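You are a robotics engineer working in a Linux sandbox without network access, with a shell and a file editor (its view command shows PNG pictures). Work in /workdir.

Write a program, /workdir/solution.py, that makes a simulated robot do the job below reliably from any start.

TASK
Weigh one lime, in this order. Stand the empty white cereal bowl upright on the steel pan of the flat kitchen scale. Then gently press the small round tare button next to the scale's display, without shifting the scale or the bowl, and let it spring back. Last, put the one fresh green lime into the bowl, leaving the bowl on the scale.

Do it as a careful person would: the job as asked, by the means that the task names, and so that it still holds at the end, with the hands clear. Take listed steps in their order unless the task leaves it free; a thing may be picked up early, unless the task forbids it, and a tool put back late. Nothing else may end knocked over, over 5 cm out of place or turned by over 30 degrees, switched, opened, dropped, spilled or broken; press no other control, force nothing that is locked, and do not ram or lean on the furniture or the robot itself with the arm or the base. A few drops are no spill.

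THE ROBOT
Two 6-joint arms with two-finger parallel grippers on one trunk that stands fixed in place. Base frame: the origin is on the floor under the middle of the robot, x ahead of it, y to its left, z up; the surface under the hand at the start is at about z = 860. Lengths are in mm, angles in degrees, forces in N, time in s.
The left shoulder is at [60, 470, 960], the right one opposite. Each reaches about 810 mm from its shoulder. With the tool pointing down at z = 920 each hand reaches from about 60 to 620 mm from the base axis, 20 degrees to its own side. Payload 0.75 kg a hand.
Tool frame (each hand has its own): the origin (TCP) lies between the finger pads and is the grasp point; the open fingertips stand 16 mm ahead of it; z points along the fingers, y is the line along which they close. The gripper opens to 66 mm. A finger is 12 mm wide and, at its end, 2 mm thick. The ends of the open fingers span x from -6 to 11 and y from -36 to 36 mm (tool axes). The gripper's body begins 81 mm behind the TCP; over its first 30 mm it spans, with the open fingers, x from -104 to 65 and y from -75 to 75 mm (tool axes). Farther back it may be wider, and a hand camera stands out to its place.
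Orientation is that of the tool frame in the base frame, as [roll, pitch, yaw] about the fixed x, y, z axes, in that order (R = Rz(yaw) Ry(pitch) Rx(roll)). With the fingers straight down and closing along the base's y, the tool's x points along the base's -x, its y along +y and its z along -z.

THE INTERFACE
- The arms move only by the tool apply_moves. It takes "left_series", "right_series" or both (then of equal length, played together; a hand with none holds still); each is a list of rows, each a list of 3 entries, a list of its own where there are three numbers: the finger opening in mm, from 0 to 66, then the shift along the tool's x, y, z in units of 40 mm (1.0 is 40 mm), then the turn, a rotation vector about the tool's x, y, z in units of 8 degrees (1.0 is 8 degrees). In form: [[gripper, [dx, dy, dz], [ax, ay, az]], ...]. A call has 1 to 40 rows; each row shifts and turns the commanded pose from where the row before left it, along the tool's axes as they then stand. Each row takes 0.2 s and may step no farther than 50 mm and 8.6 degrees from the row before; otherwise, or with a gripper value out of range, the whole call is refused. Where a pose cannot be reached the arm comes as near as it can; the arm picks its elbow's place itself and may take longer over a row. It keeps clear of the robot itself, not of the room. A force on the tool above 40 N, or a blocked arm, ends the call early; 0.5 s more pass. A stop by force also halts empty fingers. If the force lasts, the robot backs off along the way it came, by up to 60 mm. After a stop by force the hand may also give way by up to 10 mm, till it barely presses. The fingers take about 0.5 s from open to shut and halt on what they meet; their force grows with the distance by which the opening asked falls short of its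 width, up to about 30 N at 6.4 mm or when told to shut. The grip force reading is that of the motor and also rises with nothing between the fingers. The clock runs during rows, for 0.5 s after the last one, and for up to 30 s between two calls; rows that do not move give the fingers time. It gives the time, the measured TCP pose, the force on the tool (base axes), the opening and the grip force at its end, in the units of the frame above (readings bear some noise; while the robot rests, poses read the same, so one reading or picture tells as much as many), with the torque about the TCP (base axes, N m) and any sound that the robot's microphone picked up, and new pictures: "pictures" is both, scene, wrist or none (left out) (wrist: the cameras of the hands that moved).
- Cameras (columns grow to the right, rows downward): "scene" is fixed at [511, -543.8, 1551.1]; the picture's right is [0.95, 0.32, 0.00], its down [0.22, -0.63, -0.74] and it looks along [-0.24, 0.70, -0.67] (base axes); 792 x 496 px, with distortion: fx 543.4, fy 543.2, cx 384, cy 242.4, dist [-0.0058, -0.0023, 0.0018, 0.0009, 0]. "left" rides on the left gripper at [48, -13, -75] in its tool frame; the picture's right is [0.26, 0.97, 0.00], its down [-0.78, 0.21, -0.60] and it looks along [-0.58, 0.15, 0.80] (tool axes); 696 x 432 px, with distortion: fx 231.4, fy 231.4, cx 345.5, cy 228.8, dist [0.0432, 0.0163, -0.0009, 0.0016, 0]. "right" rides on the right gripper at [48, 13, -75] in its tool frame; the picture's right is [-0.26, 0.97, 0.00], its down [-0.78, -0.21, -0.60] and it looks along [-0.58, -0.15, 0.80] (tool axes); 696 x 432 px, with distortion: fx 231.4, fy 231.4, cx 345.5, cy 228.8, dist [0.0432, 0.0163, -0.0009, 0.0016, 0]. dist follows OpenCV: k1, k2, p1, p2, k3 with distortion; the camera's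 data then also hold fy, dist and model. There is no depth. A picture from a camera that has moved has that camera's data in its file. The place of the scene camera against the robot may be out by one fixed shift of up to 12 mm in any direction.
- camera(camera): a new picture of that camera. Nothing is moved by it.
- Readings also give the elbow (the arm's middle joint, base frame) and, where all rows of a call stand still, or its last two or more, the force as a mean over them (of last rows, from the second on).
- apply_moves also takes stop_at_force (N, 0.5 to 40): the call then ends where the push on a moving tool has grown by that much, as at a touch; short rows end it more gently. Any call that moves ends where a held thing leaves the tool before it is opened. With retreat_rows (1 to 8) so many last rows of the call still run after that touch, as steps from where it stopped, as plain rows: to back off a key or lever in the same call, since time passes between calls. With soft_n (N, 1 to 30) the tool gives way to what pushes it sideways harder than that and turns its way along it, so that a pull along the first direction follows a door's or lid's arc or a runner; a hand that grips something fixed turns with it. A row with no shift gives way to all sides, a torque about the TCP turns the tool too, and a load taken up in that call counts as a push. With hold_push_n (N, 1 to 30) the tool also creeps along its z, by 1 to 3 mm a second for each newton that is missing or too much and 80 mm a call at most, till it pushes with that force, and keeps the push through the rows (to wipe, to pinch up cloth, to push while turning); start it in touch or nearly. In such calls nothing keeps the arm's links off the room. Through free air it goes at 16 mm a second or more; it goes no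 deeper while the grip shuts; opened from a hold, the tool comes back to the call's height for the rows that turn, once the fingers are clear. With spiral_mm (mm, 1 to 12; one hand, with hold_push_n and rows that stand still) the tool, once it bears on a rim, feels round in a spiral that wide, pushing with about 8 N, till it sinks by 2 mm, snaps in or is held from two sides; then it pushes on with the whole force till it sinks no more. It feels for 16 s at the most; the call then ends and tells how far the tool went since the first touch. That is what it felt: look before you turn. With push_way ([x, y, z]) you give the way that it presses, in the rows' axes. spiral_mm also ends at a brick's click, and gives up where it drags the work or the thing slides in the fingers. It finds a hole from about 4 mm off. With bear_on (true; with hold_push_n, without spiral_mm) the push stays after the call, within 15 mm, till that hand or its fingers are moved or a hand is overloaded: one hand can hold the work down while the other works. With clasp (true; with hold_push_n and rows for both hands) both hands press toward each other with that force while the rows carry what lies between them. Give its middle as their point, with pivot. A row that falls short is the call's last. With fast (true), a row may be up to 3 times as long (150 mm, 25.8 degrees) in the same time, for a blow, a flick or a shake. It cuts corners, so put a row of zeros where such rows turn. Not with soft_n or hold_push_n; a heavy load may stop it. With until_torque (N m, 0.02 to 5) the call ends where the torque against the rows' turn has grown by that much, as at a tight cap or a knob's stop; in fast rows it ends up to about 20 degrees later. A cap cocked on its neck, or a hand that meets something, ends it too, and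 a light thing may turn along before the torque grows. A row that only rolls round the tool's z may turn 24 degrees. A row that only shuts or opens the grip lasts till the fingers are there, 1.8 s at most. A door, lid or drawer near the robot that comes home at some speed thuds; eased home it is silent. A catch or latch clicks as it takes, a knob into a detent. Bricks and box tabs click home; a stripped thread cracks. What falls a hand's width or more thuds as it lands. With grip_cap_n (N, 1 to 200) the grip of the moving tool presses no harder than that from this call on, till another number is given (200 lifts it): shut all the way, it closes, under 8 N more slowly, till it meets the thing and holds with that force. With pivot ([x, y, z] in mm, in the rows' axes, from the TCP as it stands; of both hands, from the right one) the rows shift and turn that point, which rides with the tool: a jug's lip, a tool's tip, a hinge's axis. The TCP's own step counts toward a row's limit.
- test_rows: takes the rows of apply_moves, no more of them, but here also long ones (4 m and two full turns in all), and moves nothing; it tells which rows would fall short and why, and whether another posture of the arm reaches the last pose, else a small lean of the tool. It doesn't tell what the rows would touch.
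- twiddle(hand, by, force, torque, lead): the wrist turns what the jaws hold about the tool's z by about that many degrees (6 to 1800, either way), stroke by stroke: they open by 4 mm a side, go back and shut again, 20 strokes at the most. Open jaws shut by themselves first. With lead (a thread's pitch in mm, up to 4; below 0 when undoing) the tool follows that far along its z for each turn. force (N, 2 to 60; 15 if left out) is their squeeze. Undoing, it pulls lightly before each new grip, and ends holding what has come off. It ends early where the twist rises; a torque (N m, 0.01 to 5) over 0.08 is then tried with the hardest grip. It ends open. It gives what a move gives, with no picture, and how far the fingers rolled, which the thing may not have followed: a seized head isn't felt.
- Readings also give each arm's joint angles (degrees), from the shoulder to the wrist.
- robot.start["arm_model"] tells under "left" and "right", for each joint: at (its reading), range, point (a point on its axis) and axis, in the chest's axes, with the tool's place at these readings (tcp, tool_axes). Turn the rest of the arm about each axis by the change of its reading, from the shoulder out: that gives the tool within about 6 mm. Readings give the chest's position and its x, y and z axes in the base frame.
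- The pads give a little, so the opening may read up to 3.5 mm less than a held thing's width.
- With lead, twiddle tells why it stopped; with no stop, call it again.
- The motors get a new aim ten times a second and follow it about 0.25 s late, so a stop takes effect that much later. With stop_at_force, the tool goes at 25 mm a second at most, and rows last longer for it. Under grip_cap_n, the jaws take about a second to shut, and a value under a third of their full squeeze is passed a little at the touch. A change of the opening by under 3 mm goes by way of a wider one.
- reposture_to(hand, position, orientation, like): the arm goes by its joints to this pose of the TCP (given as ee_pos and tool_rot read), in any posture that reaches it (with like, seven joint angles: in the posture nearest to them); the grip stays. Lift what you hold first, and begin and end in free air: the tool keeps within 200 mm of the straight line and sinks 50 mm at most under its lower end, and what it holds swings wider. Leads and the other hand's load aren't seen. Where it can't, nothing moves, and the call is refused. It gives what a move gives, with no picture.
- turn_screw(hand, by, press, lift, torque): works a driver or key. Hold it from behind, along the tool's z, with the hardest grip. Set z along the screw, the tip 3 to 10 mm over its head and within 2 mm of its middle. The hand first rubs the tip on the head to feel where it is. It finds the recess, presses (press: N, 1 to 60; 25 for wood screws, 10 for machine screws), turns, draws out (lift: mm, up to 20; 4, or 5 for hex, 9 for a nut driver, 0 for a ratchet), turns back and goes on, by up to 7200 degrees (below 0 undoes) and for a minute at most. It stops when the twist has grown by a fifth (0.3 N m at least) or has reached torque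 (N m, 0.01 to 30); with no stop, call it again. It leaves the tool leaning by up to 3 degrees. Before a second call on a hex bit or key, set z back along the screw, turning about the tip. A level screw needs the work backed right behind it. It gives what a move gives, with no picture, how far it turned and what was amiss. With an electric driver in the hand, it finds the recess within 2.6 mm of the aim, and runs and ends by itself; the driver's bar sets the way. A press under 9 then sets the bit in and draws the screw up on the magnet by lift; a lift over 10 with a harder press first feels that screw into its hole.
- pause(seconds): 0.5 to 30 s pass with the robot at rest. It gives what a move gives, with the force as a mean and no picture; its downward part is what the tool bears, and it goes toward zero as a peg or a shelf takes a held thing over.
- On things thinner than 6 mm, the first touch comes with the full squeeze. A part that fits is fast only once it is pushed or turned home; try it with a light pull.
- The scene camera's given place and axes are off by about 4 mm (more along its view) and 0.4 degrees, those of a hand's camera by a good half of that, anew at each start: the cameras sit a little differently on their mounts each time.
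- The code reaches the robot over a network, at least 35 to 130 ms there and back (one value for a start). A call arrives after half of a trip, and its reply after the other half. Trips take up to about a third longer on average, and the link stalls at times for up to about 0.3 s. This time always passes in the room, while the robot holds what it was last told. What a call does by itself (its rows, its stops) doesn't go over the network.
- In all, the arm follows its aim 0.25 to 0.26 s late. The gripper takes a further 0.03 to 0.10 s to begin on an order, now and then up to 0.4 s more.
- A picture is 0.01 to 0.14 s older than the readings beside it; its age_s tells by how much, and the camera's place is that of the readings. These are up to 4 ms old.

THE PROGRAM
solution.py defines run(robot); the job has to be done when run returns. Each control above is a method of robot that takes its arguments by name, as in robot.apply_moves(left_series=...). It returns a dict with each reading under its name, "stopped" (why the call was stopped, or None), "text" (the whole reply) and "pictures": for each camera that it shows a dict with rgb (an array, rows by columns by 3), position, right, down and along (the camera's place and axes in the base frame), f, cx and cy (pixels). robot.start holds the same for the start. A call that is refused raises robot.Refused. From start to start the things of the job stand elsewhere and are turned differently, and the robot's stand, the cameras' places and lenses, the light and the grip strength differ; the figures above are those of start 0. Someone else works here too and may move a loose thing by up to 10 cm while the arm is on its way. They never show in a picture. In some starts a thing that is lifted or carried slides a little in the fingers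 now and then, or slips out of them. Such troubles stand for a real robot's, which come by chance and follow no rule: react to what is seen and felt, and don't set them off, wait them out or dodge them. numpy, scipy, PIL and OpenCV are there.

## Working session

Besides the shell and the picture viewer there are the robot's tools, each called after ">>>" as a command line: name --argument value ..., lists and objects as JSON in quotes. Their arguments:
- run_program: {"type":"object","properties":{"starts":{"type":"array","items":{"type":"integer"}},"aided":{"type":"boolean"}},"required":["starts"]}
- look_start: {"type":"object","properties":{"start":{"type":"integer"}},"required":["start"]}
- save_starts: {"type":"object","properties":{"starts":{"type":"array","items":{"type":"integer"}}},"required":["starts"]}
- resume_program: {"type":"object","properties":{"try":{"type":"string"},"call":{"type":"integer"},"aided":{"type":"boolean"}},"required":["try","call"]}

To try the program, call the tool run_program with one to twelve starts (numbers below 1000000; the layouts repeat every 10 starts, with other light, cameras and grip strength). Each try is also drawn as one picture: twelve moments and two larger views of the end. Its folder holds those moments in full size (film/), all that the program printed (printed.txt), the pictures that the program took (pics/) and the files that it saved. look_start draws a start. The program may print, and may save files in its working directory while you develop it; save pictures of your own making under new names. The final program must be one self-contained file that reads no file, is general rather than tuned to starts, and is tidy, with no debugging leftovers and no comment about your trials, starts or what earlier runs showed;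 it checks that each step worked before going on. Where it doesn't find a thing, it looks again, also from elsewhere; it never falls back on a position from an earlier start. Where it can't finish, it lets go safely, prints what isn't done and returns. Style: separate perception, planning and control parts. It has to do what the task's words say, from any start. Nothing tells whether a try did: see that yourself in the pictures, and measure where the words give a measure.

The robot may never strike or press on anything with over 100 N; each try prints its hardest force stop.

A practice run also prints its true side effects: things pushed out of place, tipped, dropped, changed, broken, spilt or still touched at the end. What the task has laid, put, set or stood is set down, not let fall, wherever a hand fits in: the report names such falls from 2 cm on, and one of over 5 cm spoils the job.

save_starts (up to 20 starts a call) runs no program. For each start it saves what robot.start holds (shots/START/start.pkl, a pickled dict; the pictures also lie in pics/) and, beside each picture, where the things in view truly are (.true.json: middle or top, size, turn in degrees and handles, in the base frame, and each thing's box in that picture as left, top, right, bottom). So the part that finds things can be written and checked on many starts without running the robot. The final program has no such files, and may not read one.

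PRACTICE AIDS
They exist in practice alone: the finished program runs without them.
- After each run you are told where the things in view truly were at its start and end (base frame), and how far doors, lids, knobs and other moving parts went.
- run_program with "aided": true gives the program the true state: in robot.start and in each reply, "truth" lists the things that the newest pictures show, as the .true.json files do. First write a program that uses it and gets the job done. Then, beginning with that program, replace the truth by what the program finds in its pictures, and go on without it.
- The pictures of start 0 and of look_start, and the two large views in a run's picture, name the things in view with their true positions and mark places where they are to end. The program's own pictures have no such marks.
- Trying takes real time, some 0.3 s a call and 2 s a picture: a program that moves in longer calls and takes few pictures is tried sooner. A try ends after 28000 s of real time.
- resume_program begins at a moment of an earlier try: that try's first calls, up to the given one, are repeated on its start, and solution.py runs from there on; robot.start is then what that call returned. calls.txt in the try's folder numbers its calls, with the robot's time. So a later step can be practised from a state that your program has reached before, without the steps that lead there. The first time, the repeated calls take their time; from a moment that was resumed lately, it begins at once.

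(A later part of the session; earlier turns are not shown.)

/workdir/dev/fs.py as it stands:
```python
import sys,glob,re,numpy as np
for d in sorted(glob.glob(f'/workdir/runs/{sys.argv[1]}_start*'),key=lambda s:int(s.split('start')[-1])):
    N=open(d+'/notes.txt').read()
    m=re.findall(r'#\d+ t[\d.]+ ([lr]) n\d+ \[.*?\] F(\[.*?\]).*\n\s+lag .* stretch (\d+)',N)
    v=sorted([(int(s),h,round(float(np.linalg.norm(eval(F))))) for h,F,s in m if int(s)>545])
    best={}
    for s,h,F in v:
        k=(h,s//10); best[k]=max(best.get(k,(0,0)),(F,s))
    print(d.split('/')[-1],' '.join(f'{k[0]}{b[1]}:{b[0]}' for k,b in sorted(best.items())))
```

```bash
cd /workdir/dev; wc -l sol.py; cat sol.py
```

```text
1093 sol.py
"""Weighs a lime: stands the bowl on the scale, presses tare, and lays the lime in the bowl.

The scene camera finds the things and tells which step is due; the hand cameras guide each approach.
Lengths are in mm and angles in degrees, in the robot's base frame.
"""
import copy
import math
from dataclasses import dataclass, field, replace

import cv2
import numpy as np
from scipy.spatial.transform import Rotation

# ----------------------------------------------------------------------------------------------------
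# Shapes and geometry
# ----------------------------------------------------------------------------------------------------

UP = np.array([0.0, 0.0, 1.0])
STAR = np.vstack([np.eye(3), -np.eye(3)])
COUNTER_Z = 860.0
WORK_CENTRE = np.array([450.0, 0.0, COUNTER_Z])
WORK_RADIUS = 420.0

# The scale's origin is the middle of its top; x points away from the display.
SCALE_HALF = (110.0, 85.0)
SCALE_HEIGHT = 18.0
SCALE_CORNER = 21.0
PAN_CENTRE = np.array([18.0, 0.0, 0.0])
DISPLAY_CENTRE = np.array([-86.0, 0.0, 0.0])
DISPLAY_HALF = (12.0, 30.0)
ZERO_TEXT_WIDTH = 31.0
BUTTON_TOP = np.array([-86.0, -55.0, 3.0])
BUTTON_RADIUS = 9.0

# The bowl's origin is the middle of its rim; its wall is given as (radius, height).
BOWL_RADIUS = 74.5
BOWL_HEIGHT = 68.0
BOWL_WALL = np.array([(75, 0), (73, -10), (70, -20), (65.5, -30), (59.5, -40), (51, -50), (39, -60), (33, -68)])
WALL_SLOPE = 20.0

LIME_RADII = np.array([28.5, 24.0, 23.5])
LIME_DEPTH_IN_BOWL = 37.0

# Points of the hand are in the tool frame; a finger's y counts outward from its pad.
SHOULDERS = {"left": np.array([60.0, 470.0, 960.0]), "right": np.array([60.0, -470.0, 960.0])}
WRIST = np.array([0.0, 0.0, -200.0])
FINGERS_DOWN = np.diag([-1.0, 1.0, -1.0])
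FULL_OPENING = 66.0
FINGER_IN_VIEW = np.array([(11, 0, 16), (-6, 0, 16), (11, 3, 16), (-6, 3, 16), (22, 0, -35), (22, 23, -35),
                           (25, 24, -45), (25, 0, -45), (20, 24, -58), (-6, 0, -40), (-6, 0, -70)], float)


def turn(*vector):
    return Rotation.from_rotvec(vector, degrees=True).as_matrix()


def unit(v):
    return v / np.maximum(np.linalg.norm(v, axis=-1, keepdims=True), 1e-9)


def level(heading):
    angle = np.radians(heading)
    return np.stack([np.cos(angle), np.sin(angle), np.zeros_like(angle)], -1)


def gap(a, b):
    """The level distance between two points."""
    return float(np.linalg.norm((a - b)[:2]))


def wrapped(angle, period=360.0):
    return (angle + period / 2) % period - period / 2


@dataclass
class Pose:
    """A frame, turned by yaw about the vertical and then by slant, a rotation vector about a level axis."""
    position: np.ndarray
    yaw: float = 0.0
    slant: np.ndarray = field(default_factory=lambda: np.zeros(2))

    @property
    def axes(self):
        return turn(*self.slant, 0) @ turn(0, 0, self.yaw)

    def place(self, local):
        return local @ self.axes.T + self.position

    def local(self, points):
        return (points - self.position) @ self.axes

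    def shifted(self, by):
        return replace(self, position=self.position + by)

    def at_height(self, height):
        return self.shifted((height - self.position[2]) * UP)


class HandPose(Pose):
    """A tool frame; with no slant the fingers point straight down."""

    @classmethod
    def from_axes(cls, position, axes, near_yaw):
        upright = axes @ FINGERS_DOWN
        slant = math.degrees(math.acos(min(upright[2, 2], 1.0))) * unit(np.cross(UP, upright[:, 2]))
        ahead = turn(*slant).T @ upright[:, 0]
        yaw = near_yaw + wrapped(math.degrees(math.atan2(ahead[1], ahead[0])) - near_yaw)
        return cls(position, yaw, slant[:2])

    @property
    def axes(self):
        return super().axes @ FINGERS_DOWN

    def backed(self, distance):
        return self.shifted(-distance * self.axes[:, 2])

    def tilted(self, tilt):
        return HandPose.from_axes(self.position, turn(*tilt, 0) @ self.axes, self.yaw)

    def toward(self, other, share):
        pairs = ((self.position, other.position), (self.yaw, other.yaw), (self.slant, other.slant))
        return HandPose(*(a + share * (b - a) for a, b in pairs))


def over_scale(point, scale):
    return bool(np.all(np.abs(scale.local(point)[:2]) < SCALE_HALF))


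# ----------------------------------------------------------------------------------------------------
# Perception
# ----------------------------------------------------------------------------------------------------

@dataclass
class Sighting(Pose):
    """A thing's pose in a view, with the hand's tilt that goes with it.

    seen is the share of its outline that is in view, support the share of that which lies on edges.
    """
    tilt: np.ndarray = field(default_factory=lambda: np.zeros(2))
    support: float = 0.0
    seen: float = 0.0


def sample(image, uv):
    """Bilinear samples of an image at pixel positions of shape (rows, columns, 2); zero outside."""
    uv = uv.astype(np.float32)
    return cv2.remap(image, uv[..., 0], uv[..., 1], cv2.INTER_LINEAR)


class View:
    """A picture with its camera.

    A hand is truly tilted some degrees against its reading. Things are placed in a frame that is level
    and agrees with the reading at the TCP; that tilt is fitted along with their poses.
    """

    def __init__(self, picture, hand=None):
        self.rgb = picture["rgb"][..., :3].astype(np.float32) / 255
        self.lab = cv2.cvtColor(cv2.GaussianBlur(self.rgb, (0, 0), 0.7), cv2.COLOR_RGB2Lab)
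        self.free = np.ones(self.rgb.shape[:2], np.float32)
        self.origin = np.array(picture["position"], float)
        self.axes = Rotation.from_matrix(np.transpose([picture[k] for k in ("right", "down", "along")])).as_matrix()
        self.focal = np.array([picture["f"], picture.get("fy", picture["f"])], float)
        self.centre = np.array([picture["cx"], picture["cy"]], float)
        self.dist = np.array(picture.get("dist", np.zeros(5)), float)
        self.pivot, self.tilt, self.tilt_doubt = self.origin, np.zeros(2), 0.01
        if hand is not None:
            self.pivot, self.tilt, self.tilt_doubt = hand.reading.position, hand.tilt, hand.doubt
            for side in (-1, 1):
                uv = self._pixels(hand.reading.place((FINGER_IN_VIEW + [0, hand.opening / 2, 0]) * [1, side, 1]))
                self._hide(np.vstack([uv, uv + [0, 600]]))

    def _hide(self, uv, margin=8):
        hull = cv2.convexHull(np.clip(uv, -3000, 3000).astype(np.int32))
        cv2.fillConvexPoly(self.free, hull, 0)
        cv2.polylines(self.free, [hull], True, 0, 2 * margin)

    def _pixels(self, points):
        q = (points - self.origin) @ self.axes
        xy = q[..., :2] / np.maximum(q[..., 2:], 1.0)
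        xy = xy * np.minimum(1.0, 2.5 / np.maximum(np.linalg.norm(xy, axis=-1, keepdims=True), 1e-9))
        x, y = xy[..., 0], xy[..., 1]
        k1, k2, p1, p2, k3 = self.dist
        r2 = x * x + y * y
        gain = 1 + r2 * (k1 + r2 * (k2 + r2 * k3))
        bent = np.stack([x * gain + 2 * p1 * x * y + p2 * (r2 + 2 * x * x),
                         y * gain + 2 * p2 * x * y + p1 * (r2 + 2 * y * y)], -1)
        return bent * self.focal + self.centre

    @property
    def eye(self):
        return (self.origin - self.pivot) @ turn(*self.tilt, 0) + self.pivot

    def project(self, points, tilt=None):
        tilt = self.tilt if tilt is None else tilt
        return self._pixels((points - self.pivot) @ turn(*tilt, 0).T + self.pivot)

    def point_at(self, pixel, height):
        """Where the ray of a pixel comes down to a height."""
        bent = ((np.array(pixel) - self.centre) / self.focal).reshape(1, 1, 2)
        ray = self.axes @ np.append(cv2.undistortPoints(bent, np.eye(3), self.dist), 1) @ turn(*self.tilt, 0)
        return self.eye + ray * (height - self.eye[2]) / min(ray[2], -0.01)

    def pixels_per_mm(self, points):
        return self.focal[0] / np.maximum((points - self.origin) @ self.axes[:, 2], 30.0)

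    def shows(self, uv):
        return sample(self.free, uv) > 0.99

    def without(self, *bodies):
        """This view with the hull of each set of points masked out."""
        other = copy.copy(self)
        other.free = self.free.copy()
        for points in bodies:
            other._hide(self.project(points), margin=3)
        return other


# An outline is a function of the eye's place in the thing's frame; it gives edge points and their tangents.

def rounded_box(centre, half, radius, step):
    points, tangents = [], []
    for quarter, signs in enumerate([(1, 1), (-1, 1), (-1, -1), (1, -1)]):
        corner = centre + np.append(np.subtract(half, radius) * signs, 0)
        arc = round(radius * math.pi / 2 / step)
        for angle in 90 * (quarter + (np.arange(arc) + 0.5) / max(arc, 1)):
            points.append(corner + radius * level(angle))
            tangents.append(level(angle + 90))
        length = 2 * (half[quarter % 2] - radius)
        straight = round(length / step)
        for run_length in length * (np.arange(straight) + 0.5) / max(straight, 1):
            tangents.append(level(90.0 * quarter + 180))
            points.append(corner + radius * level(90.0 * quarter + 90) + run_length * tangents[-1])
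    return np.array([points, tangents])


SCALE_EDGES = np.hstack([rounded_box(-1.5 * UP, SCALE_HALF, SCALE_CORNER, 5.0),
                         rounded_box(DISPLAY_CENTRE, DISPLAY_HALF, 0.0, 3.0),
                         rounded_box(BUTTON_TOP - 1.5 * UP, (BUTTON_RADIUS,) * 2, BUTTON_RADIUS, 2.0)])
BOWL_RIM = rounded_box(np.zeros(3), (BOWL_RADIUS,) * 2, BOWL_RADIUS, 4.0)
BOWL_SURFACE = np.vstack([radius * level(np.arange(0.0, 360, 15)) + height * UP for radius, height in BOWL_WALL])


def scale_outline(_eye):
    return SCALE_EDGES


def bowl_outline(_eye):
    return BOWL_RIM


def lime_outline(eye):
    """The silhouette of an ellipsoid: that of a unit sphere, stretched."""
    eye = eye / LIME_RADII
    near = 1 / max(eye @ eye, 1.1)
    across = np.linalg.svd(eye[None])[2][1:]
    angles = np.arange(0.0, 360, 6)
    points = near * eye + math.sqrt(1 - near) * level(angles)[:, :2] @ across
    return points * LIME_RADII, unit(level(angles + 90)[:, :2] @ across * LIME_RADII)


def find_edges(view, uv, normals, reach):
    """The offset along each normal to the likeliest edge, and that edge's contrast."""
    offsets = np.arange(-reach - 1, reach + 1.25, 0.5)
    line = uv[:, None] + normals[:, None] * offsets[:, None]
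    along = normals[:, None, ::-1] * [-1, 1]
    before, on, after = (sample(view.lab, line + k * along) for k in (-1.5, 0, 1.5))
    profile = (before + on + after) / 3
    across = np.linalg.norm(profile[:, 4:] - profile[:, :-4], axis=-1) / 2
    sideways = np.linalg.norm(after - before, axis=-1)[:, 2:-2] / 3
    clear = view.shows(line)
    contrast = np.maximum(across - sideways, 0) * (clear[:, 4:] & clear[:, :-4])
    offsets = offsets[2:-2]
    padded = np.pad(contrast, ((0, 0), (1, 1)), constant_values=np.inf)
    peaks = (contrast >= padded[:, :-2]) & (contrast >= padded[:, 2:])
    best = (peaks * np.sqrt(contrast) * np.exp(-0.5 * (offsets / reach) ** 2)).argmax(1)
    rows = np.arange(len(uv))
    low, mid, high = (contrast[rows, np.clip(best + k, 0, len(offsets) - 1)] for k in (-1, 0, 1))
    shift = 0.25 * (high - low) / np.maximum(2 * mid - low - high, 1e-3)
    return offsets[best] + np.clip(shift, -0.25, 0.25), mid * peaks[rows, best]


def fit_outline(view, outline, guess, reach, height_doubt, yaw_doubt, tilt_doubt):
    """Draws an outline onto the picture's edges, starting reach pixels wide and narrowing down."""
    def pose(v):
        return Pose(v[:3], v[3], v[4:6])

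    def pixels(v, local):
        return view.project(pose(v).place(local), v[6:])

    v = anchor = np.r_[guess.position, guess.yaw, guess.slant, view.tilt]
    slant_doubt = 6.0 if np.linalg.norm(guess.slant) > 1 else 0.01
    stiffness = np.array([50, 50, height_doubt, yaw_doubt, slant_doubt, slant_doubt, tilt_doubt, tilt_doubt]) ** -2.0
    for width in np.geomspace(reach, 2.5, 5):
        points, tangents = outline(pose(v).local(view.eye))
        slack = 0.6 * view.pixels_per_mm(pose(v).place(points))
        uv = pixels(v, points)
        normals = unit(pixels(v, points + 0.5 * tangents) - uv)[:, ::-1] * [-1, 1]
        offset, contrast = find_edges(view, uv, normals, width + np.median(slack))
        target = uv + offset[:, None] * normals
        trust = 0.1 * np.clip(contrast / 3.0, 0, 1) ** 2
        for _ in range(3):
            now = pixels(v, points)
            miss = np.sum((target - now) * normals, 1)
            slope = np.stack([np.sum((pixels(v + 0.05 * e, points) - now) * normals, 1) / 0.05 for e in np.eye(8)], 1)
            weight = trust / (1 + (miss / (0.3 * width + 0.5 * slack)) ** 2) ** 2
            v = v + np.linalg.solve(slope.T @ (slope * weight[:, None]) + np.diag(stiffness),
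                                    slope.T @ (weight * miss) + stiffness * (anchor - v))
    visible = view.shows(pixels(v, points)[None])[0]
    hits = visible & (np.abs(miss) < 1.1 + slack) & (contrast > 1.0)
    return Sighting(v[:3], v[3], v[4:6], v[6:], hits.sum() / max(visible.sum(), 1), visible.mean())


def laid_flat(view, plane, half, cell):
    """The picture laid onto the xy plane of a pose: its colours, which cells are seen, and their places."""
    xs, ys = (np.arange(-h, h + cell / 2, cell) for h in half)
    grid = plane.place(np.stack(np.broadcast_arrays(xs[:, None], ys[None, :], 0.0), -1))
    uv = view.project(grid)
    return sample(view.lab, uv), view.shows(uv), grid


def search_outline(view, outline, around, radius, yaws):
    """The best few poses for a flat outline within radius of a pose, by matching edge directions."""
    points, tangents = outline(1000 * UP)
    cell = 2.0 if radius < 100 else 3.0
    middle = math.ceil(np.linalg.norm(points, axis=1).max() / cell) + 1
    flat, valid, grid = laid_flat(view, Pose(around.position, 0, around.slant), [radius + middle * cell] * 2, cell)
    gx, gy = np.gradient(cv2.GaussianBlur(flat, (0, 0), 0.8), axis=(0, 1))
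    doubled = np.sum((gx + 1j * gy) ** 2, -1) * cv2.erode(valid.astype(np.uint8), np.ones((5, 5)))
    doubled /= np.abs(doubled) + 3.0 ** 2
    fields = [cv2.GaussianBlur(part.astype(np.float32), (0, 0), 1.2) for part in (doubled.real, doubled.imag)]
    best, best_yaw = np.full(valid.shape, -1.0), np.zeros(valid.shape)
    for yaw in yaws:
        cells = np.rint((points @ turn(0, 0, -yaw))[:, :2] / cell).astype(int) + middle
        wanted = -(tangents @ turn(0, 0, -yaw) @ [1, 1j, 0]) ** 2 / len(points)
        score = 0
        for image, values in zip(fields, (wanted.real, wanted.imag)):
            kernel = np.zeros((2 * middle + 1,) * 2, np.float32)
            np.add.at(kernel, tuple(cells.T), values)
            score = score + cv2.filter2D(image, -1, kernel, borderType=cv2.BORDER_CONSTANT)
        best_yaw[score > best] = yaw
        best = np.maximum(best, score)
< truncated lines 345-745 >
....tolist(),
                                        orientation=angles.tolist(), like=self.reply[self.side + "_joint angles"])
        self._take(reply, self.aim.yaw)

    @property
    def holding(self):
        return self.taken_from is not None and self.opening > EMPTY_OPENING

    @property
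    def lag(self):
        return self.reading.position - self.aim.position

    def parts(self):
        """Points that span the fingers, the gripper's body and the forearm."""
        hand = self.reading.place(hand_points(self.opening))
        behind = self.reading.local(hand)[:, 2] < -60
        wrist = self.reading.place(WRIST) + 60 * STAR
        elbow = self.reply[self.side + "_elbow"] + 60 * STAR
        return hand[~behind], np.vstack([hand[behind], wrist]), np.vstack([wrist, elbow])

    def move(self, *poses, step=25.0):
        """Aims at the poses in turn; the hand ends up to a joint's slack off the last."""
        self._follow([pose.tilted(self.tilt) for pose in poses], step)

    def look(self, *poses, rest=2):
        """Moves, comes to rest and takes a picture."""
        self._follow([pose.tilted(self.tilt) for pose in poses], rest=rest, pictures="wrist")
        return View(self.reply["pictures"][self.side], self)

    def learn_tilt(self, sighting):
        self.tilt, self.doubt = sighting.tilt, 1.2

    def settle(self, pose, tolerance=2.5, allowed=8.0):
        """Comes down to a pose, allowing for the lag and correcting what is left of it.

        It never corrects upward, which would only take up the joints' slack.
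        """
        for _ in range(4):
            miss = self.miss(pose)
            self.move(pose.shifted(self.aim.position + miss - pose.position), step=12.0)
            if self.lag[2] > FREE_LAG + 3:
                self._follow([self.aim.shifted(self.lag[2] * UP)])
                break
            if np.linalg.norm(self.miss(pose)) < tolerance:
                break
        if np.linalg.norm(self.miss(pose)) > allowed:
            raise Setback(f"the {self.side} hand was held up on its way in")

    def miss(self, pose):
        return np.minimum(pose.position - self.reading.position, [np.inf, np.inf, 0])

    def sink(self, depth, over=None):
        """A short step down, steering toward the vertical through a pose."""
        steer = 0.5 * self.miss(over) * [1, 1, 0] if over else 0
        self._follow([self.aim.shifted(steer - depth * UP)], rest=1)

    def touch_down(self, over, step, depth, lag, until=lambda: False):
        """Sinks in steps until the hand is held up, which shows as so much lag."""
        for _ in range(math.ceil(depth / step)):
            self.sink(step, over)
            if until() or self.lag[2] > lag:
                return

    def set_grip(self, opening):
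        self.grip = opening
        self._follow([], rest=3)

    def grasp(self, narrowest, widest):
        self.set_grip(0.0)
        if not narrowest < self.opening < widest:
            self.set_grip(min(self.opening + 30, FULL_OPENING))
            raise Setback(f"the {self.side} hand did not get a proper grip")
        self.taken_from, self.held_width = self.reading.tilted(-self.tilt), self.opening

    def release(self, opening):
        self.taken_from = None
        self.set_grip(opening)

    def withdraw(self, height=CLEAR_Z):
        """Backs out upward. The joints' slack is taken up first, or the hand would start off sideways."""
        if self.aim.position[2] < height:
            lifted = self.aim.shifted(min(JOINT_SLACK, height - self.aim.position[2]) * UP)
            back = -self.aim.axes[:, 2] / -self.aim.axes[2, 2] - UP
            way = UP + back * min(1.0, math.tan(math.radians(WALL_SLOPE)) / max(np.linalg.norm(back), 1e-6))
            self._follow([lifted, lifted.shifted((height - lifted.position[2]) * way)], step=18.0)

    def set_down(self, pose):
        """Lowers what is held until it is borne, at the pose or sooner if it has slid, and lets go of it."""
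        self.settle(pose.shifted(24 * UP), tolerance=4.0, allowed=20.0)
        self.touch_down(pose, step=3.5, depth=60.0, lag=np.clip(self.lag[2], -4, 1.5) + 4.5,
                        until=lambda: self.reading.position[2] < pose.position[2] - 7)
        self.release(min(self.opening + 30, FULL_OPENING))

    def put_back(self):
        """Returns what is held to where it was taken from."""
        home = self.taken_from
        height = max(self.aim.position[2], home.position[2] + 80)
        if gap(self.reading.position, home.position) > 15:
            self.withdraw(height if self.held_width < 30 else CLEAR_Z)
            self.move(home.at_height(self.aim.position[2]))
        self.set_down(home)

    def park(self):
        goal = parking_pose(self.side)
        if np.linalg.norm(self.aim.position - goal.position) > 20:
            self.withdraw()
            self.grip = FULL_OPENING
            self.move(goal)
            self._anchor()


# ----------------------------------------------------------------------------------------------------
# The job
# ----------------------------------------------------------------------------------------------------

MAX_ROUNDS = 14
STEPS = ("the bowl is not standing on the scale", "the scale is not tared", "the lime is not in the bowl")


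class Job:
    """Surveys the counter, does the first step that is not done, and so on until all is seen to be done."""

    def __init__(self, robot):
        self.robot = robot
        self.arms = {side: Arm(robot, side) for side in SHOULDERS}
        self.scale = self.bowl = self.lime = None
        self.offsets = {side: np.zeros(3) for side in SHOULDERS}
        self.tared = False
        self.steps_done = 0

    def work(self):
        for _ in range(MAX_ROUNDS):
            try:
                self.clear_hands()
                self.survey()
                self.steps_done = self.count_steps_done()
                if self.steps_done == len(STEPS):
                    return
                (self.stand_bowl, self.press_tare, self.put_lime)[self.steps_done]()
            except (Setback, self.robot.Refused) as trouble:
                print(f"Setback: {trouble}.")

    def count_steps_done(self):
        if not stands_on_pan(self.bowl, self.scale, 36 if self.tared else 26):
            return 0
        if not self.tared:
            return 1
        return 3 if lies_in(self.lime, self.bowl) else 2

    def clear_hands(self):
        for arm in self.arms.values():
            if arm.holding:
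                arm.put_back()
            arm.taken_from = None
            arm.park()

    # Looking

    def scene_view(self):
        return View(self.robot.camera(camera="scene")["pictures"]["scene"])

    def views(self):
        """The scene camera's view, then those of each hand from several places."""
        yield self.scene_view()
        for arm in self.arms.values():
            for pose in lookout_poses(arm.side):
                yield arm.look(pose)
            arm.park()
        yield self.scene_view()

    def survey(self):
        """Finds the things anew; the lime need not be found until its turn has come."""
        scale = bowl = lime = None
        for view in self.views():
            if not (scale and bowl):
                new_scale, new_bowl = find_scale_and_bowl(view, scale or self.scale)
                scale, bowl = new_scale or scale, new_bowl or bowl
            if scale and bowl:
                lime = find_lime(view, scale, bowl)
                if lime or not self.tared:
                    break
        else:
            raise Setback("the " + ("lime" if scale and bowl else "bowl" if scale else "scale") + " was not found")
        self.scale, self.bowl, self.lime = scale, bowl, lime
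        self.clear_hands()

    def as_felt_by(self, arm, thing):
        """A surveyed thing in the frame of an arm's readings."""
        return thing.shifted(self.offsets[arm.side])

    def sight(self, arm, pose, track, last):
        """Looks for a thing from a pose, and from two more above it if need be."""
        for shift in ((0, 0, 0), (25, 0, -45), (-15, 20, -70)):
            sighting = track(arm.look(pose.shifted(pose.axes @ shift)), last)
            if sighting:
                return sighting
        raise Setback(f"the {arm.side} hand's camera lost sight of its goal")

    @staticmethod
    def planned(arm, pose):
        if pose is None:
            raise Setback(f"the goal is out of the {arm.side} arm's reach")
        return pose

    def close_in(self, arm, track, sighting, plan, distances):
        """Nears a thing in stages with a look at each, and starts over where it has moved.

        Gives the last sighting and the pose planned for it.
        """
        stage = 0
        for _ in range(3 * len(distances)):
            pose = self.planned(arm, plan(sighting))
            if stage == len(distances):
                return sighting, pose
            last, sighting = sighting, self.sight(arm, pose.backed(distances[stage]), track, sighting)
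            if track is not track_lime:
                arm.learn_tilt(sighting)
            if gap(sighting.position, last.position) < (15 if stage else 35):
                stage += 1
            elif stage:
                arm.withdraw()
                stage = 0
        raise Setback("the goal did not hold still")

    def scale_tracker(self, arm):
        bowl = self.as_felt_by(arm, self.bowl).place(BOWL_SURFACE)
        return lambda view, last: track_scale(view.without(bowl), last)

    def note_offset(self, arm, scale):
        offset = scale.position - self.scale.position
        if np.linalg.norm(offset) > 45:
            raise Setback("the scale was moved")
        self.offsets[arm.side] = offset

    # The steps

    def stand_bowl(self):
        arm = self.arms[best_side((self.bowl.position, 0), (self.scale.place(PAN_CENTRE), 0))]
        scale, _ = self.close_in(arm, self.scale_tracker(arm), self.as_felt_by(arm, self.scale),
                                 lambda scale: plan_bowl_grip(arm, bowl_place(scale, self.lime), scale), (160,))
        self.note_offset(arm, scale)
        arm.grip = RIM_OPENING
        bowl, grip = self.close_in(arm, track_bowl, self.as_felt_by(arm, self.bowl),
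                                   lambda bowl: plan_bowl_grip(arm, bowl, scale), (150, 98, 60))
        arm.settle(grip)
        arm.grasp(EMPTY_OPENING, 22.0)
        self.tared = self.tared and lies_in(self.lime, self.bowl)
        height = max(self.bowl_goal(arm).position[2] + BOWL_CARRY_HEIGHT, grip.position[2] + 45)
        lifted = rim_grip(arm.side, Pose(bowl.position)).at_height(height)
        arm.move(grip.at_height(height), lifted, step=15.0)
        self.inspect_load(arm)
        arm.set_down(self.carry_bowl(arm, lifted))

    def bowl_goal(self, arm):
        return rim_grip(arm.side, self.as_felt_by(arm, bowl_place(self.scale, self.lime)))

    def inspect_load(self, arm):
        """Sees that the bowl hangs well and where the scale is now; gives how far the bowl hangs aside."""
        offset = self.offsets[arm.side]
        expected, heading = bowl_in_hand(arm)
        expected = expected.shifted(-offset)
        view = self.scene_view().without(*(part - offset for part in arm.parts()))
        bowl = find_carried_bowl(view, expected, heading) or expected
        if gap(bowl.position, expected.position) > 24 or np.linalg.norm(bowl.slant) > 10:
            raise Setback("the bowl slid in the fingers")
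        scale = track_scale(view.without(bowl.place(BOWL_SURFACE)), self.scale, radius=130, twist=24)
        if scale and gap(scale.position, self.scale.position) > 8:
            self.scale = scale
        return np.clip(bowl.position - expected.position, -12, 12)

    def carry_bowl(self, arm, start):
        """Brings the bowl over the pan, wherever that is by now, and gives the pose to set it down at."""
        for _ in range(3):
            scale, goal = self.scale, self.bowl_goal(arm)
            if stretch(arm, goal) > EASY_STRETCH:
                break
            arm.move(*plan_bowl_carry(start, goal), step=15.0)
            aside = self.inspect_load(arm)
            if self.scale is scale:
                return goal.shifted(-aside)
            start = goal
        raise Setback("the scale was moved away")

    def press_tare(self):
        arm = self.arms[best_side((self.scale.place(BUTTON_TOP), 0))]
        track = self.scale_tracker(arm)

        def plan(scale):
            return plan_press(arm, scale, self.bowl.shifted(scale.position - self.scale.position))

        scale, _ = self.close_in(arm, track, self.as_felt_by(arm, self.scale), plan, (130,))
        self.note_offset(arm, scale)
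        arm.grip = 0.0
        scale, press = self.close_in(arm, track, scale, plan, (60, 28))

        def clicked():
            return "click" in str(arm.reply.get("heard"))

        arm.settle(press.shifted(8 * UP), tolerance=3.0)
        arm.touch_down(press, step=2.0, depth=30.0, lag=FREE_LAG + 5, until=clicked)
        heard = clicked()
        if heard:
            arm.sink(3.5)
        arm.move(press.shifted(115 * UP))
        for _ in range(3):
            view = arm.look(rest=10)
            scale = track(view, scale) or scale
            zero = reads_zero(view, scale)
            if zero:
                break
        self.tared = heard if zero is None else zero
        if not self.tared:
            raise Setback("the display did not go to zero")

    def put_lime(self):
        arm = self.arms[lime_side(self.lime, self.bowl.position)]
        scale, bowl, lime = (self.as_felt_by(arm, thing) for thing in (self.scale, self.bowl, self.lime))
        _, grip = self.close_in(arm, track_lime, lime, lambda lime: plan_lime_grip(arm, lime, scale, bowl),
                                (130, 75, 45))
        arm.settle(grip)
        arm.grasp(35.0, 62.0)

        def plan(bowl):
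            return plan_lime_release(arm, bowl)

        distances = (110, 72, 42)
        arm.move(*plan_lime_carry(grip, self.planned(arm, plan(bowl)).backed(distances[0]), bowl))
        seen, release = self.close_in(arm, track_bowl_past_lime, bowl, plan, distances)
        if not stands_on_pan(seen, scale, 45):
            raise Setback("the bowl was moved off the pan")
        arm.settle(release, tolerance=6.5, allowed=18.0)
        arm.release(min(max(RELEASE_OPENING, arm.opening + 9), FULL_OPENING))

    def finish(self):
        """Leaves the hands empty and clear, and tells what is not done."""
        for _ in range(3):
            try:
                self.clear_hands()
                break
            except (Setback, self.robot.Refused) as trouble:
                print(f"Setback: {trouble}.")
        if self.steps_done < len(STEPS):
            print("Not done: " + "; ".join(STEPS[self.steps_done:]) + ".")
        else:
            print("Done: the bowl is on the scale, tared, with the lime in it.")


def run(robot):
    job = Job(robot)
    job.work()
    job.finish()
```

```bash
cd /workdir/dev; python3 an.py 011; python3 fs.py 011; cat nt.sh; cat build.sh; cat harness.py
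```

```text
011_start0 lgrip10 fall1 rgrip43 fall14 off[-10. -11.] shift0 tilt0 F36 0.89 0.91 0.92 0.98 0.85 None: ['track_scale', 'track_scale'] ['True'] lean ['38'] ['click'] []
011_start5 lgrip12 w9@17 fall4 lgrip11 w9@41 fall2 rgrip41 fall10 off[-2.  1.] shift2 tilt0 F32 0.93 0.89 0.93 0.93 0.94 None: [] ['True'] lean ['30'] ['click'] ['Setback: the bowl slid in the fingers.']
011_start9 lgrip10 fall1 rgrip42 fall9 off[ 0. -4.] shift10 tilt4 F31 0.86 0.82 0.93 0.95 0.97 None: ['track_bowl'] ['True'] lean ['21'] ['click'] []
011_start13 lgrip11 fall1 lgrip43 fall9 off[ 1. -1.] shift20 tilt0 F34 0.88 0.86 0.97 0.72 0.87 None: [] ['True'] lean ['33'] ['click'] []
011_start16 lgrip10 fall0 lgrip10 fall1 rgrip42 fall5 off[2. 7.] shift5 tilt0 F29 0.90 0.86 0.83 1.00 0.91 None: [] ['True'] lean ['23'] ['click'] ['Setback: the bowl slid in the fingers.']
011_start17 lgrip9 fall0 rgrip42 fall3 off[-1.  3.] shift0 tilt0 F29 0.89 0.92 0.98 0.95 0.92 None: [] ['True'] lean ['23'] ['click'] []
011_start18 lgrip11 fall1 rgrip42 fall13 off[-10. -13.] shift8 tilt3 F31 0.84 0.82 0.90 0.95 0.91 None: ['track_bowl'] ['True'] lean ['35'] ['click'] []
011_start24 lgrip9 fall1 lgrip9 fall0 rgrip43 fall2 off[-1. -2.] shift0 tilt0 F29 0.94 0.86 0.95 0.97 0.97 None: [] ['True'] lean ['23'] ['click'] ['Setback: the bowl slid in the fingers.']
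011_start0 l548:8 l555:25 r546:26 r551:25 r562:27 r571:29 r584:16 r593:36
011_start5 l579:28 l585:32 r555:24 r567:27 r585:32 r594:17
011_start9 l549:20 l558:28 l563:31 r568:21 r578:7 r589:30
011_start13 l549:7 l555:29 l566:31 l576:10 l581:34 l591:10 r565:9
011_start16 l546:14 l559:29 l563:25 r567:26 r575:28 r586:9
011_start17 l547:25 l550:20 r569:29 r571:27 r583:8
011_start18 l548:9 l553:30 r556:23 r569:21 r576:30 r588:31 r594:8
011_start24 l547:16 l556:29 r566:26 r573:26 r585:9
# compact notes of the latest run of a start
d=$(ls -d /workdir/runs/*_start$1 | tail -1)
awk '/^#/{printf "\n%s",$0;next} /^        lag/{sub(/ +/," ");sub(/ rot .* stretch/," st");sub(/ q .*/,"");printf "%s",$0;next} {printf "\n%s",$0}' $d/notes.txt | sed -E 's/ slant \[ ?-?0\. +-?0\.\]//; s/ tilt \[ ?-?0\. +-?0\.\]//; s/  +/ /g' | cut -c1-220
cd /workdir/dev; cat sol.py harness.py > ../solution.py


# ---- development harness ----
import pickle as _pickle, traceback as _tb, time as _time
_WATCH=['track_scale','track_bowl','track_lime','find_lime','find_scale_and_bowl','reads_zero','find_carried_bowl','plan_lime_release']
_LOG=[]; _NOTES=open('notes.txt','w')
np.set_printoptions(suppress=True,precision=1,linewidth=220)
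def note(*a): print(*a,file=_NOTES,flush=True)
def _pack(r):
    r=dict(r); r['pictures']={k:{**p,'rgb':cv2.imencode('.png',np.ascontiguousarray(p['rgb']))[1]} for k,p in r.get('pictures',{}).items()}; return r
class _Recorder:
    def __init__(s,robot): s._r=robot; s.start=robot.start; s.Refused=robot.Refused; _LOG.append(('start',{},_pack(robot.start)))
    def __getattr__(s,name):
        def call(**kw):
            r=getattr(s._r,name)(**kw); _LOG.append((name,kw,_pack(r))); o=''
            for h in ('left','right'):
                if h+'_series' in kw or kw.get('hand')==h:
                    o+=f" {h[0]} n{len(kw.get(h+'_series',[]))} {r[h+'_ee_pos']} F{r[h+'_ft_force']} w{r[h+'_gripper_width']}/{r[h+'_grasp_force']}"
            extra={k:v for k,v in kw.items() if 'series' not in k and k!='pictures'}
            known=('t:','left','right','chest','taken')
            words=[l for l in r['text'].split('\n') if not l.startswith(known)]
            note(f"#{len(_LOG)-1} t{r.get('t')}{o} {extra or ''} {list(r['pictures']) or ''} {r['stopped'] or ''} {words or ''}")
            return r
        return call
def _watch(name):
    f=globals()[name]
    def g(*a,**k):
        t=_time.process_time(); r=f(*a,**k)
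        for x in (r if isinstance(r,tuple) else [r]):
            if isinstance(x,Sighting): note(f'    {name}: {x.position} yaw {x.yaw:.1f} slant {x.slant} tilt {x.tilt} sup {x.support:.2f} seen {x.seen:.2f} ({_time.process_time()-t:.1f}s)')
            elif isinstance(x,Pose): note(f'    {name}: {x.position} yaw {x.yaw:.1f} lean {np.linalg.norm(x.slant):.0f}')
            else: note(f'    {name}: {x}')
        return r
    globals()[name]=g
for _n in _WATCH:
    if _n in globals(): _watch(_n)
_follow=Arm._follow
def _f(s,*a,**k):
    _follow(s,*a,**k); print(f'        lag {s.lag} rot {s.reading.slant-s.aim.slant} {s.reading.yaw-s.aim.yaw:.1f} stretch {np.linalg.norm(s.aim.place(WRIST)-SHOULDERS[s.side]):.0f} q {np.array(s.reply[s.side+"_joint angles"])[4:]}',file=_NOTES)
Arm._follow=_f
_il=Job.inspect_load
def _i(s,a):
    e=bowl_in_hand(a)[0].shifted(-s.offsets[a.side]); note('    expected',e.position); return _il(s,a)
Job.inspect_load=_i
_print=print
def print(*a,**k):
    _print(*a,**k)
    if 'file' not in k: _print('>>>',*a,file=_NOTES,flush=True)
_run=run
def run(robot):
    try: _run(_Recorder(robot))
    except BaseException: note(_tb.format_exc()); raise
    finally: _pickle.dump(_LOG,open('log.pkl','wb'))
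```

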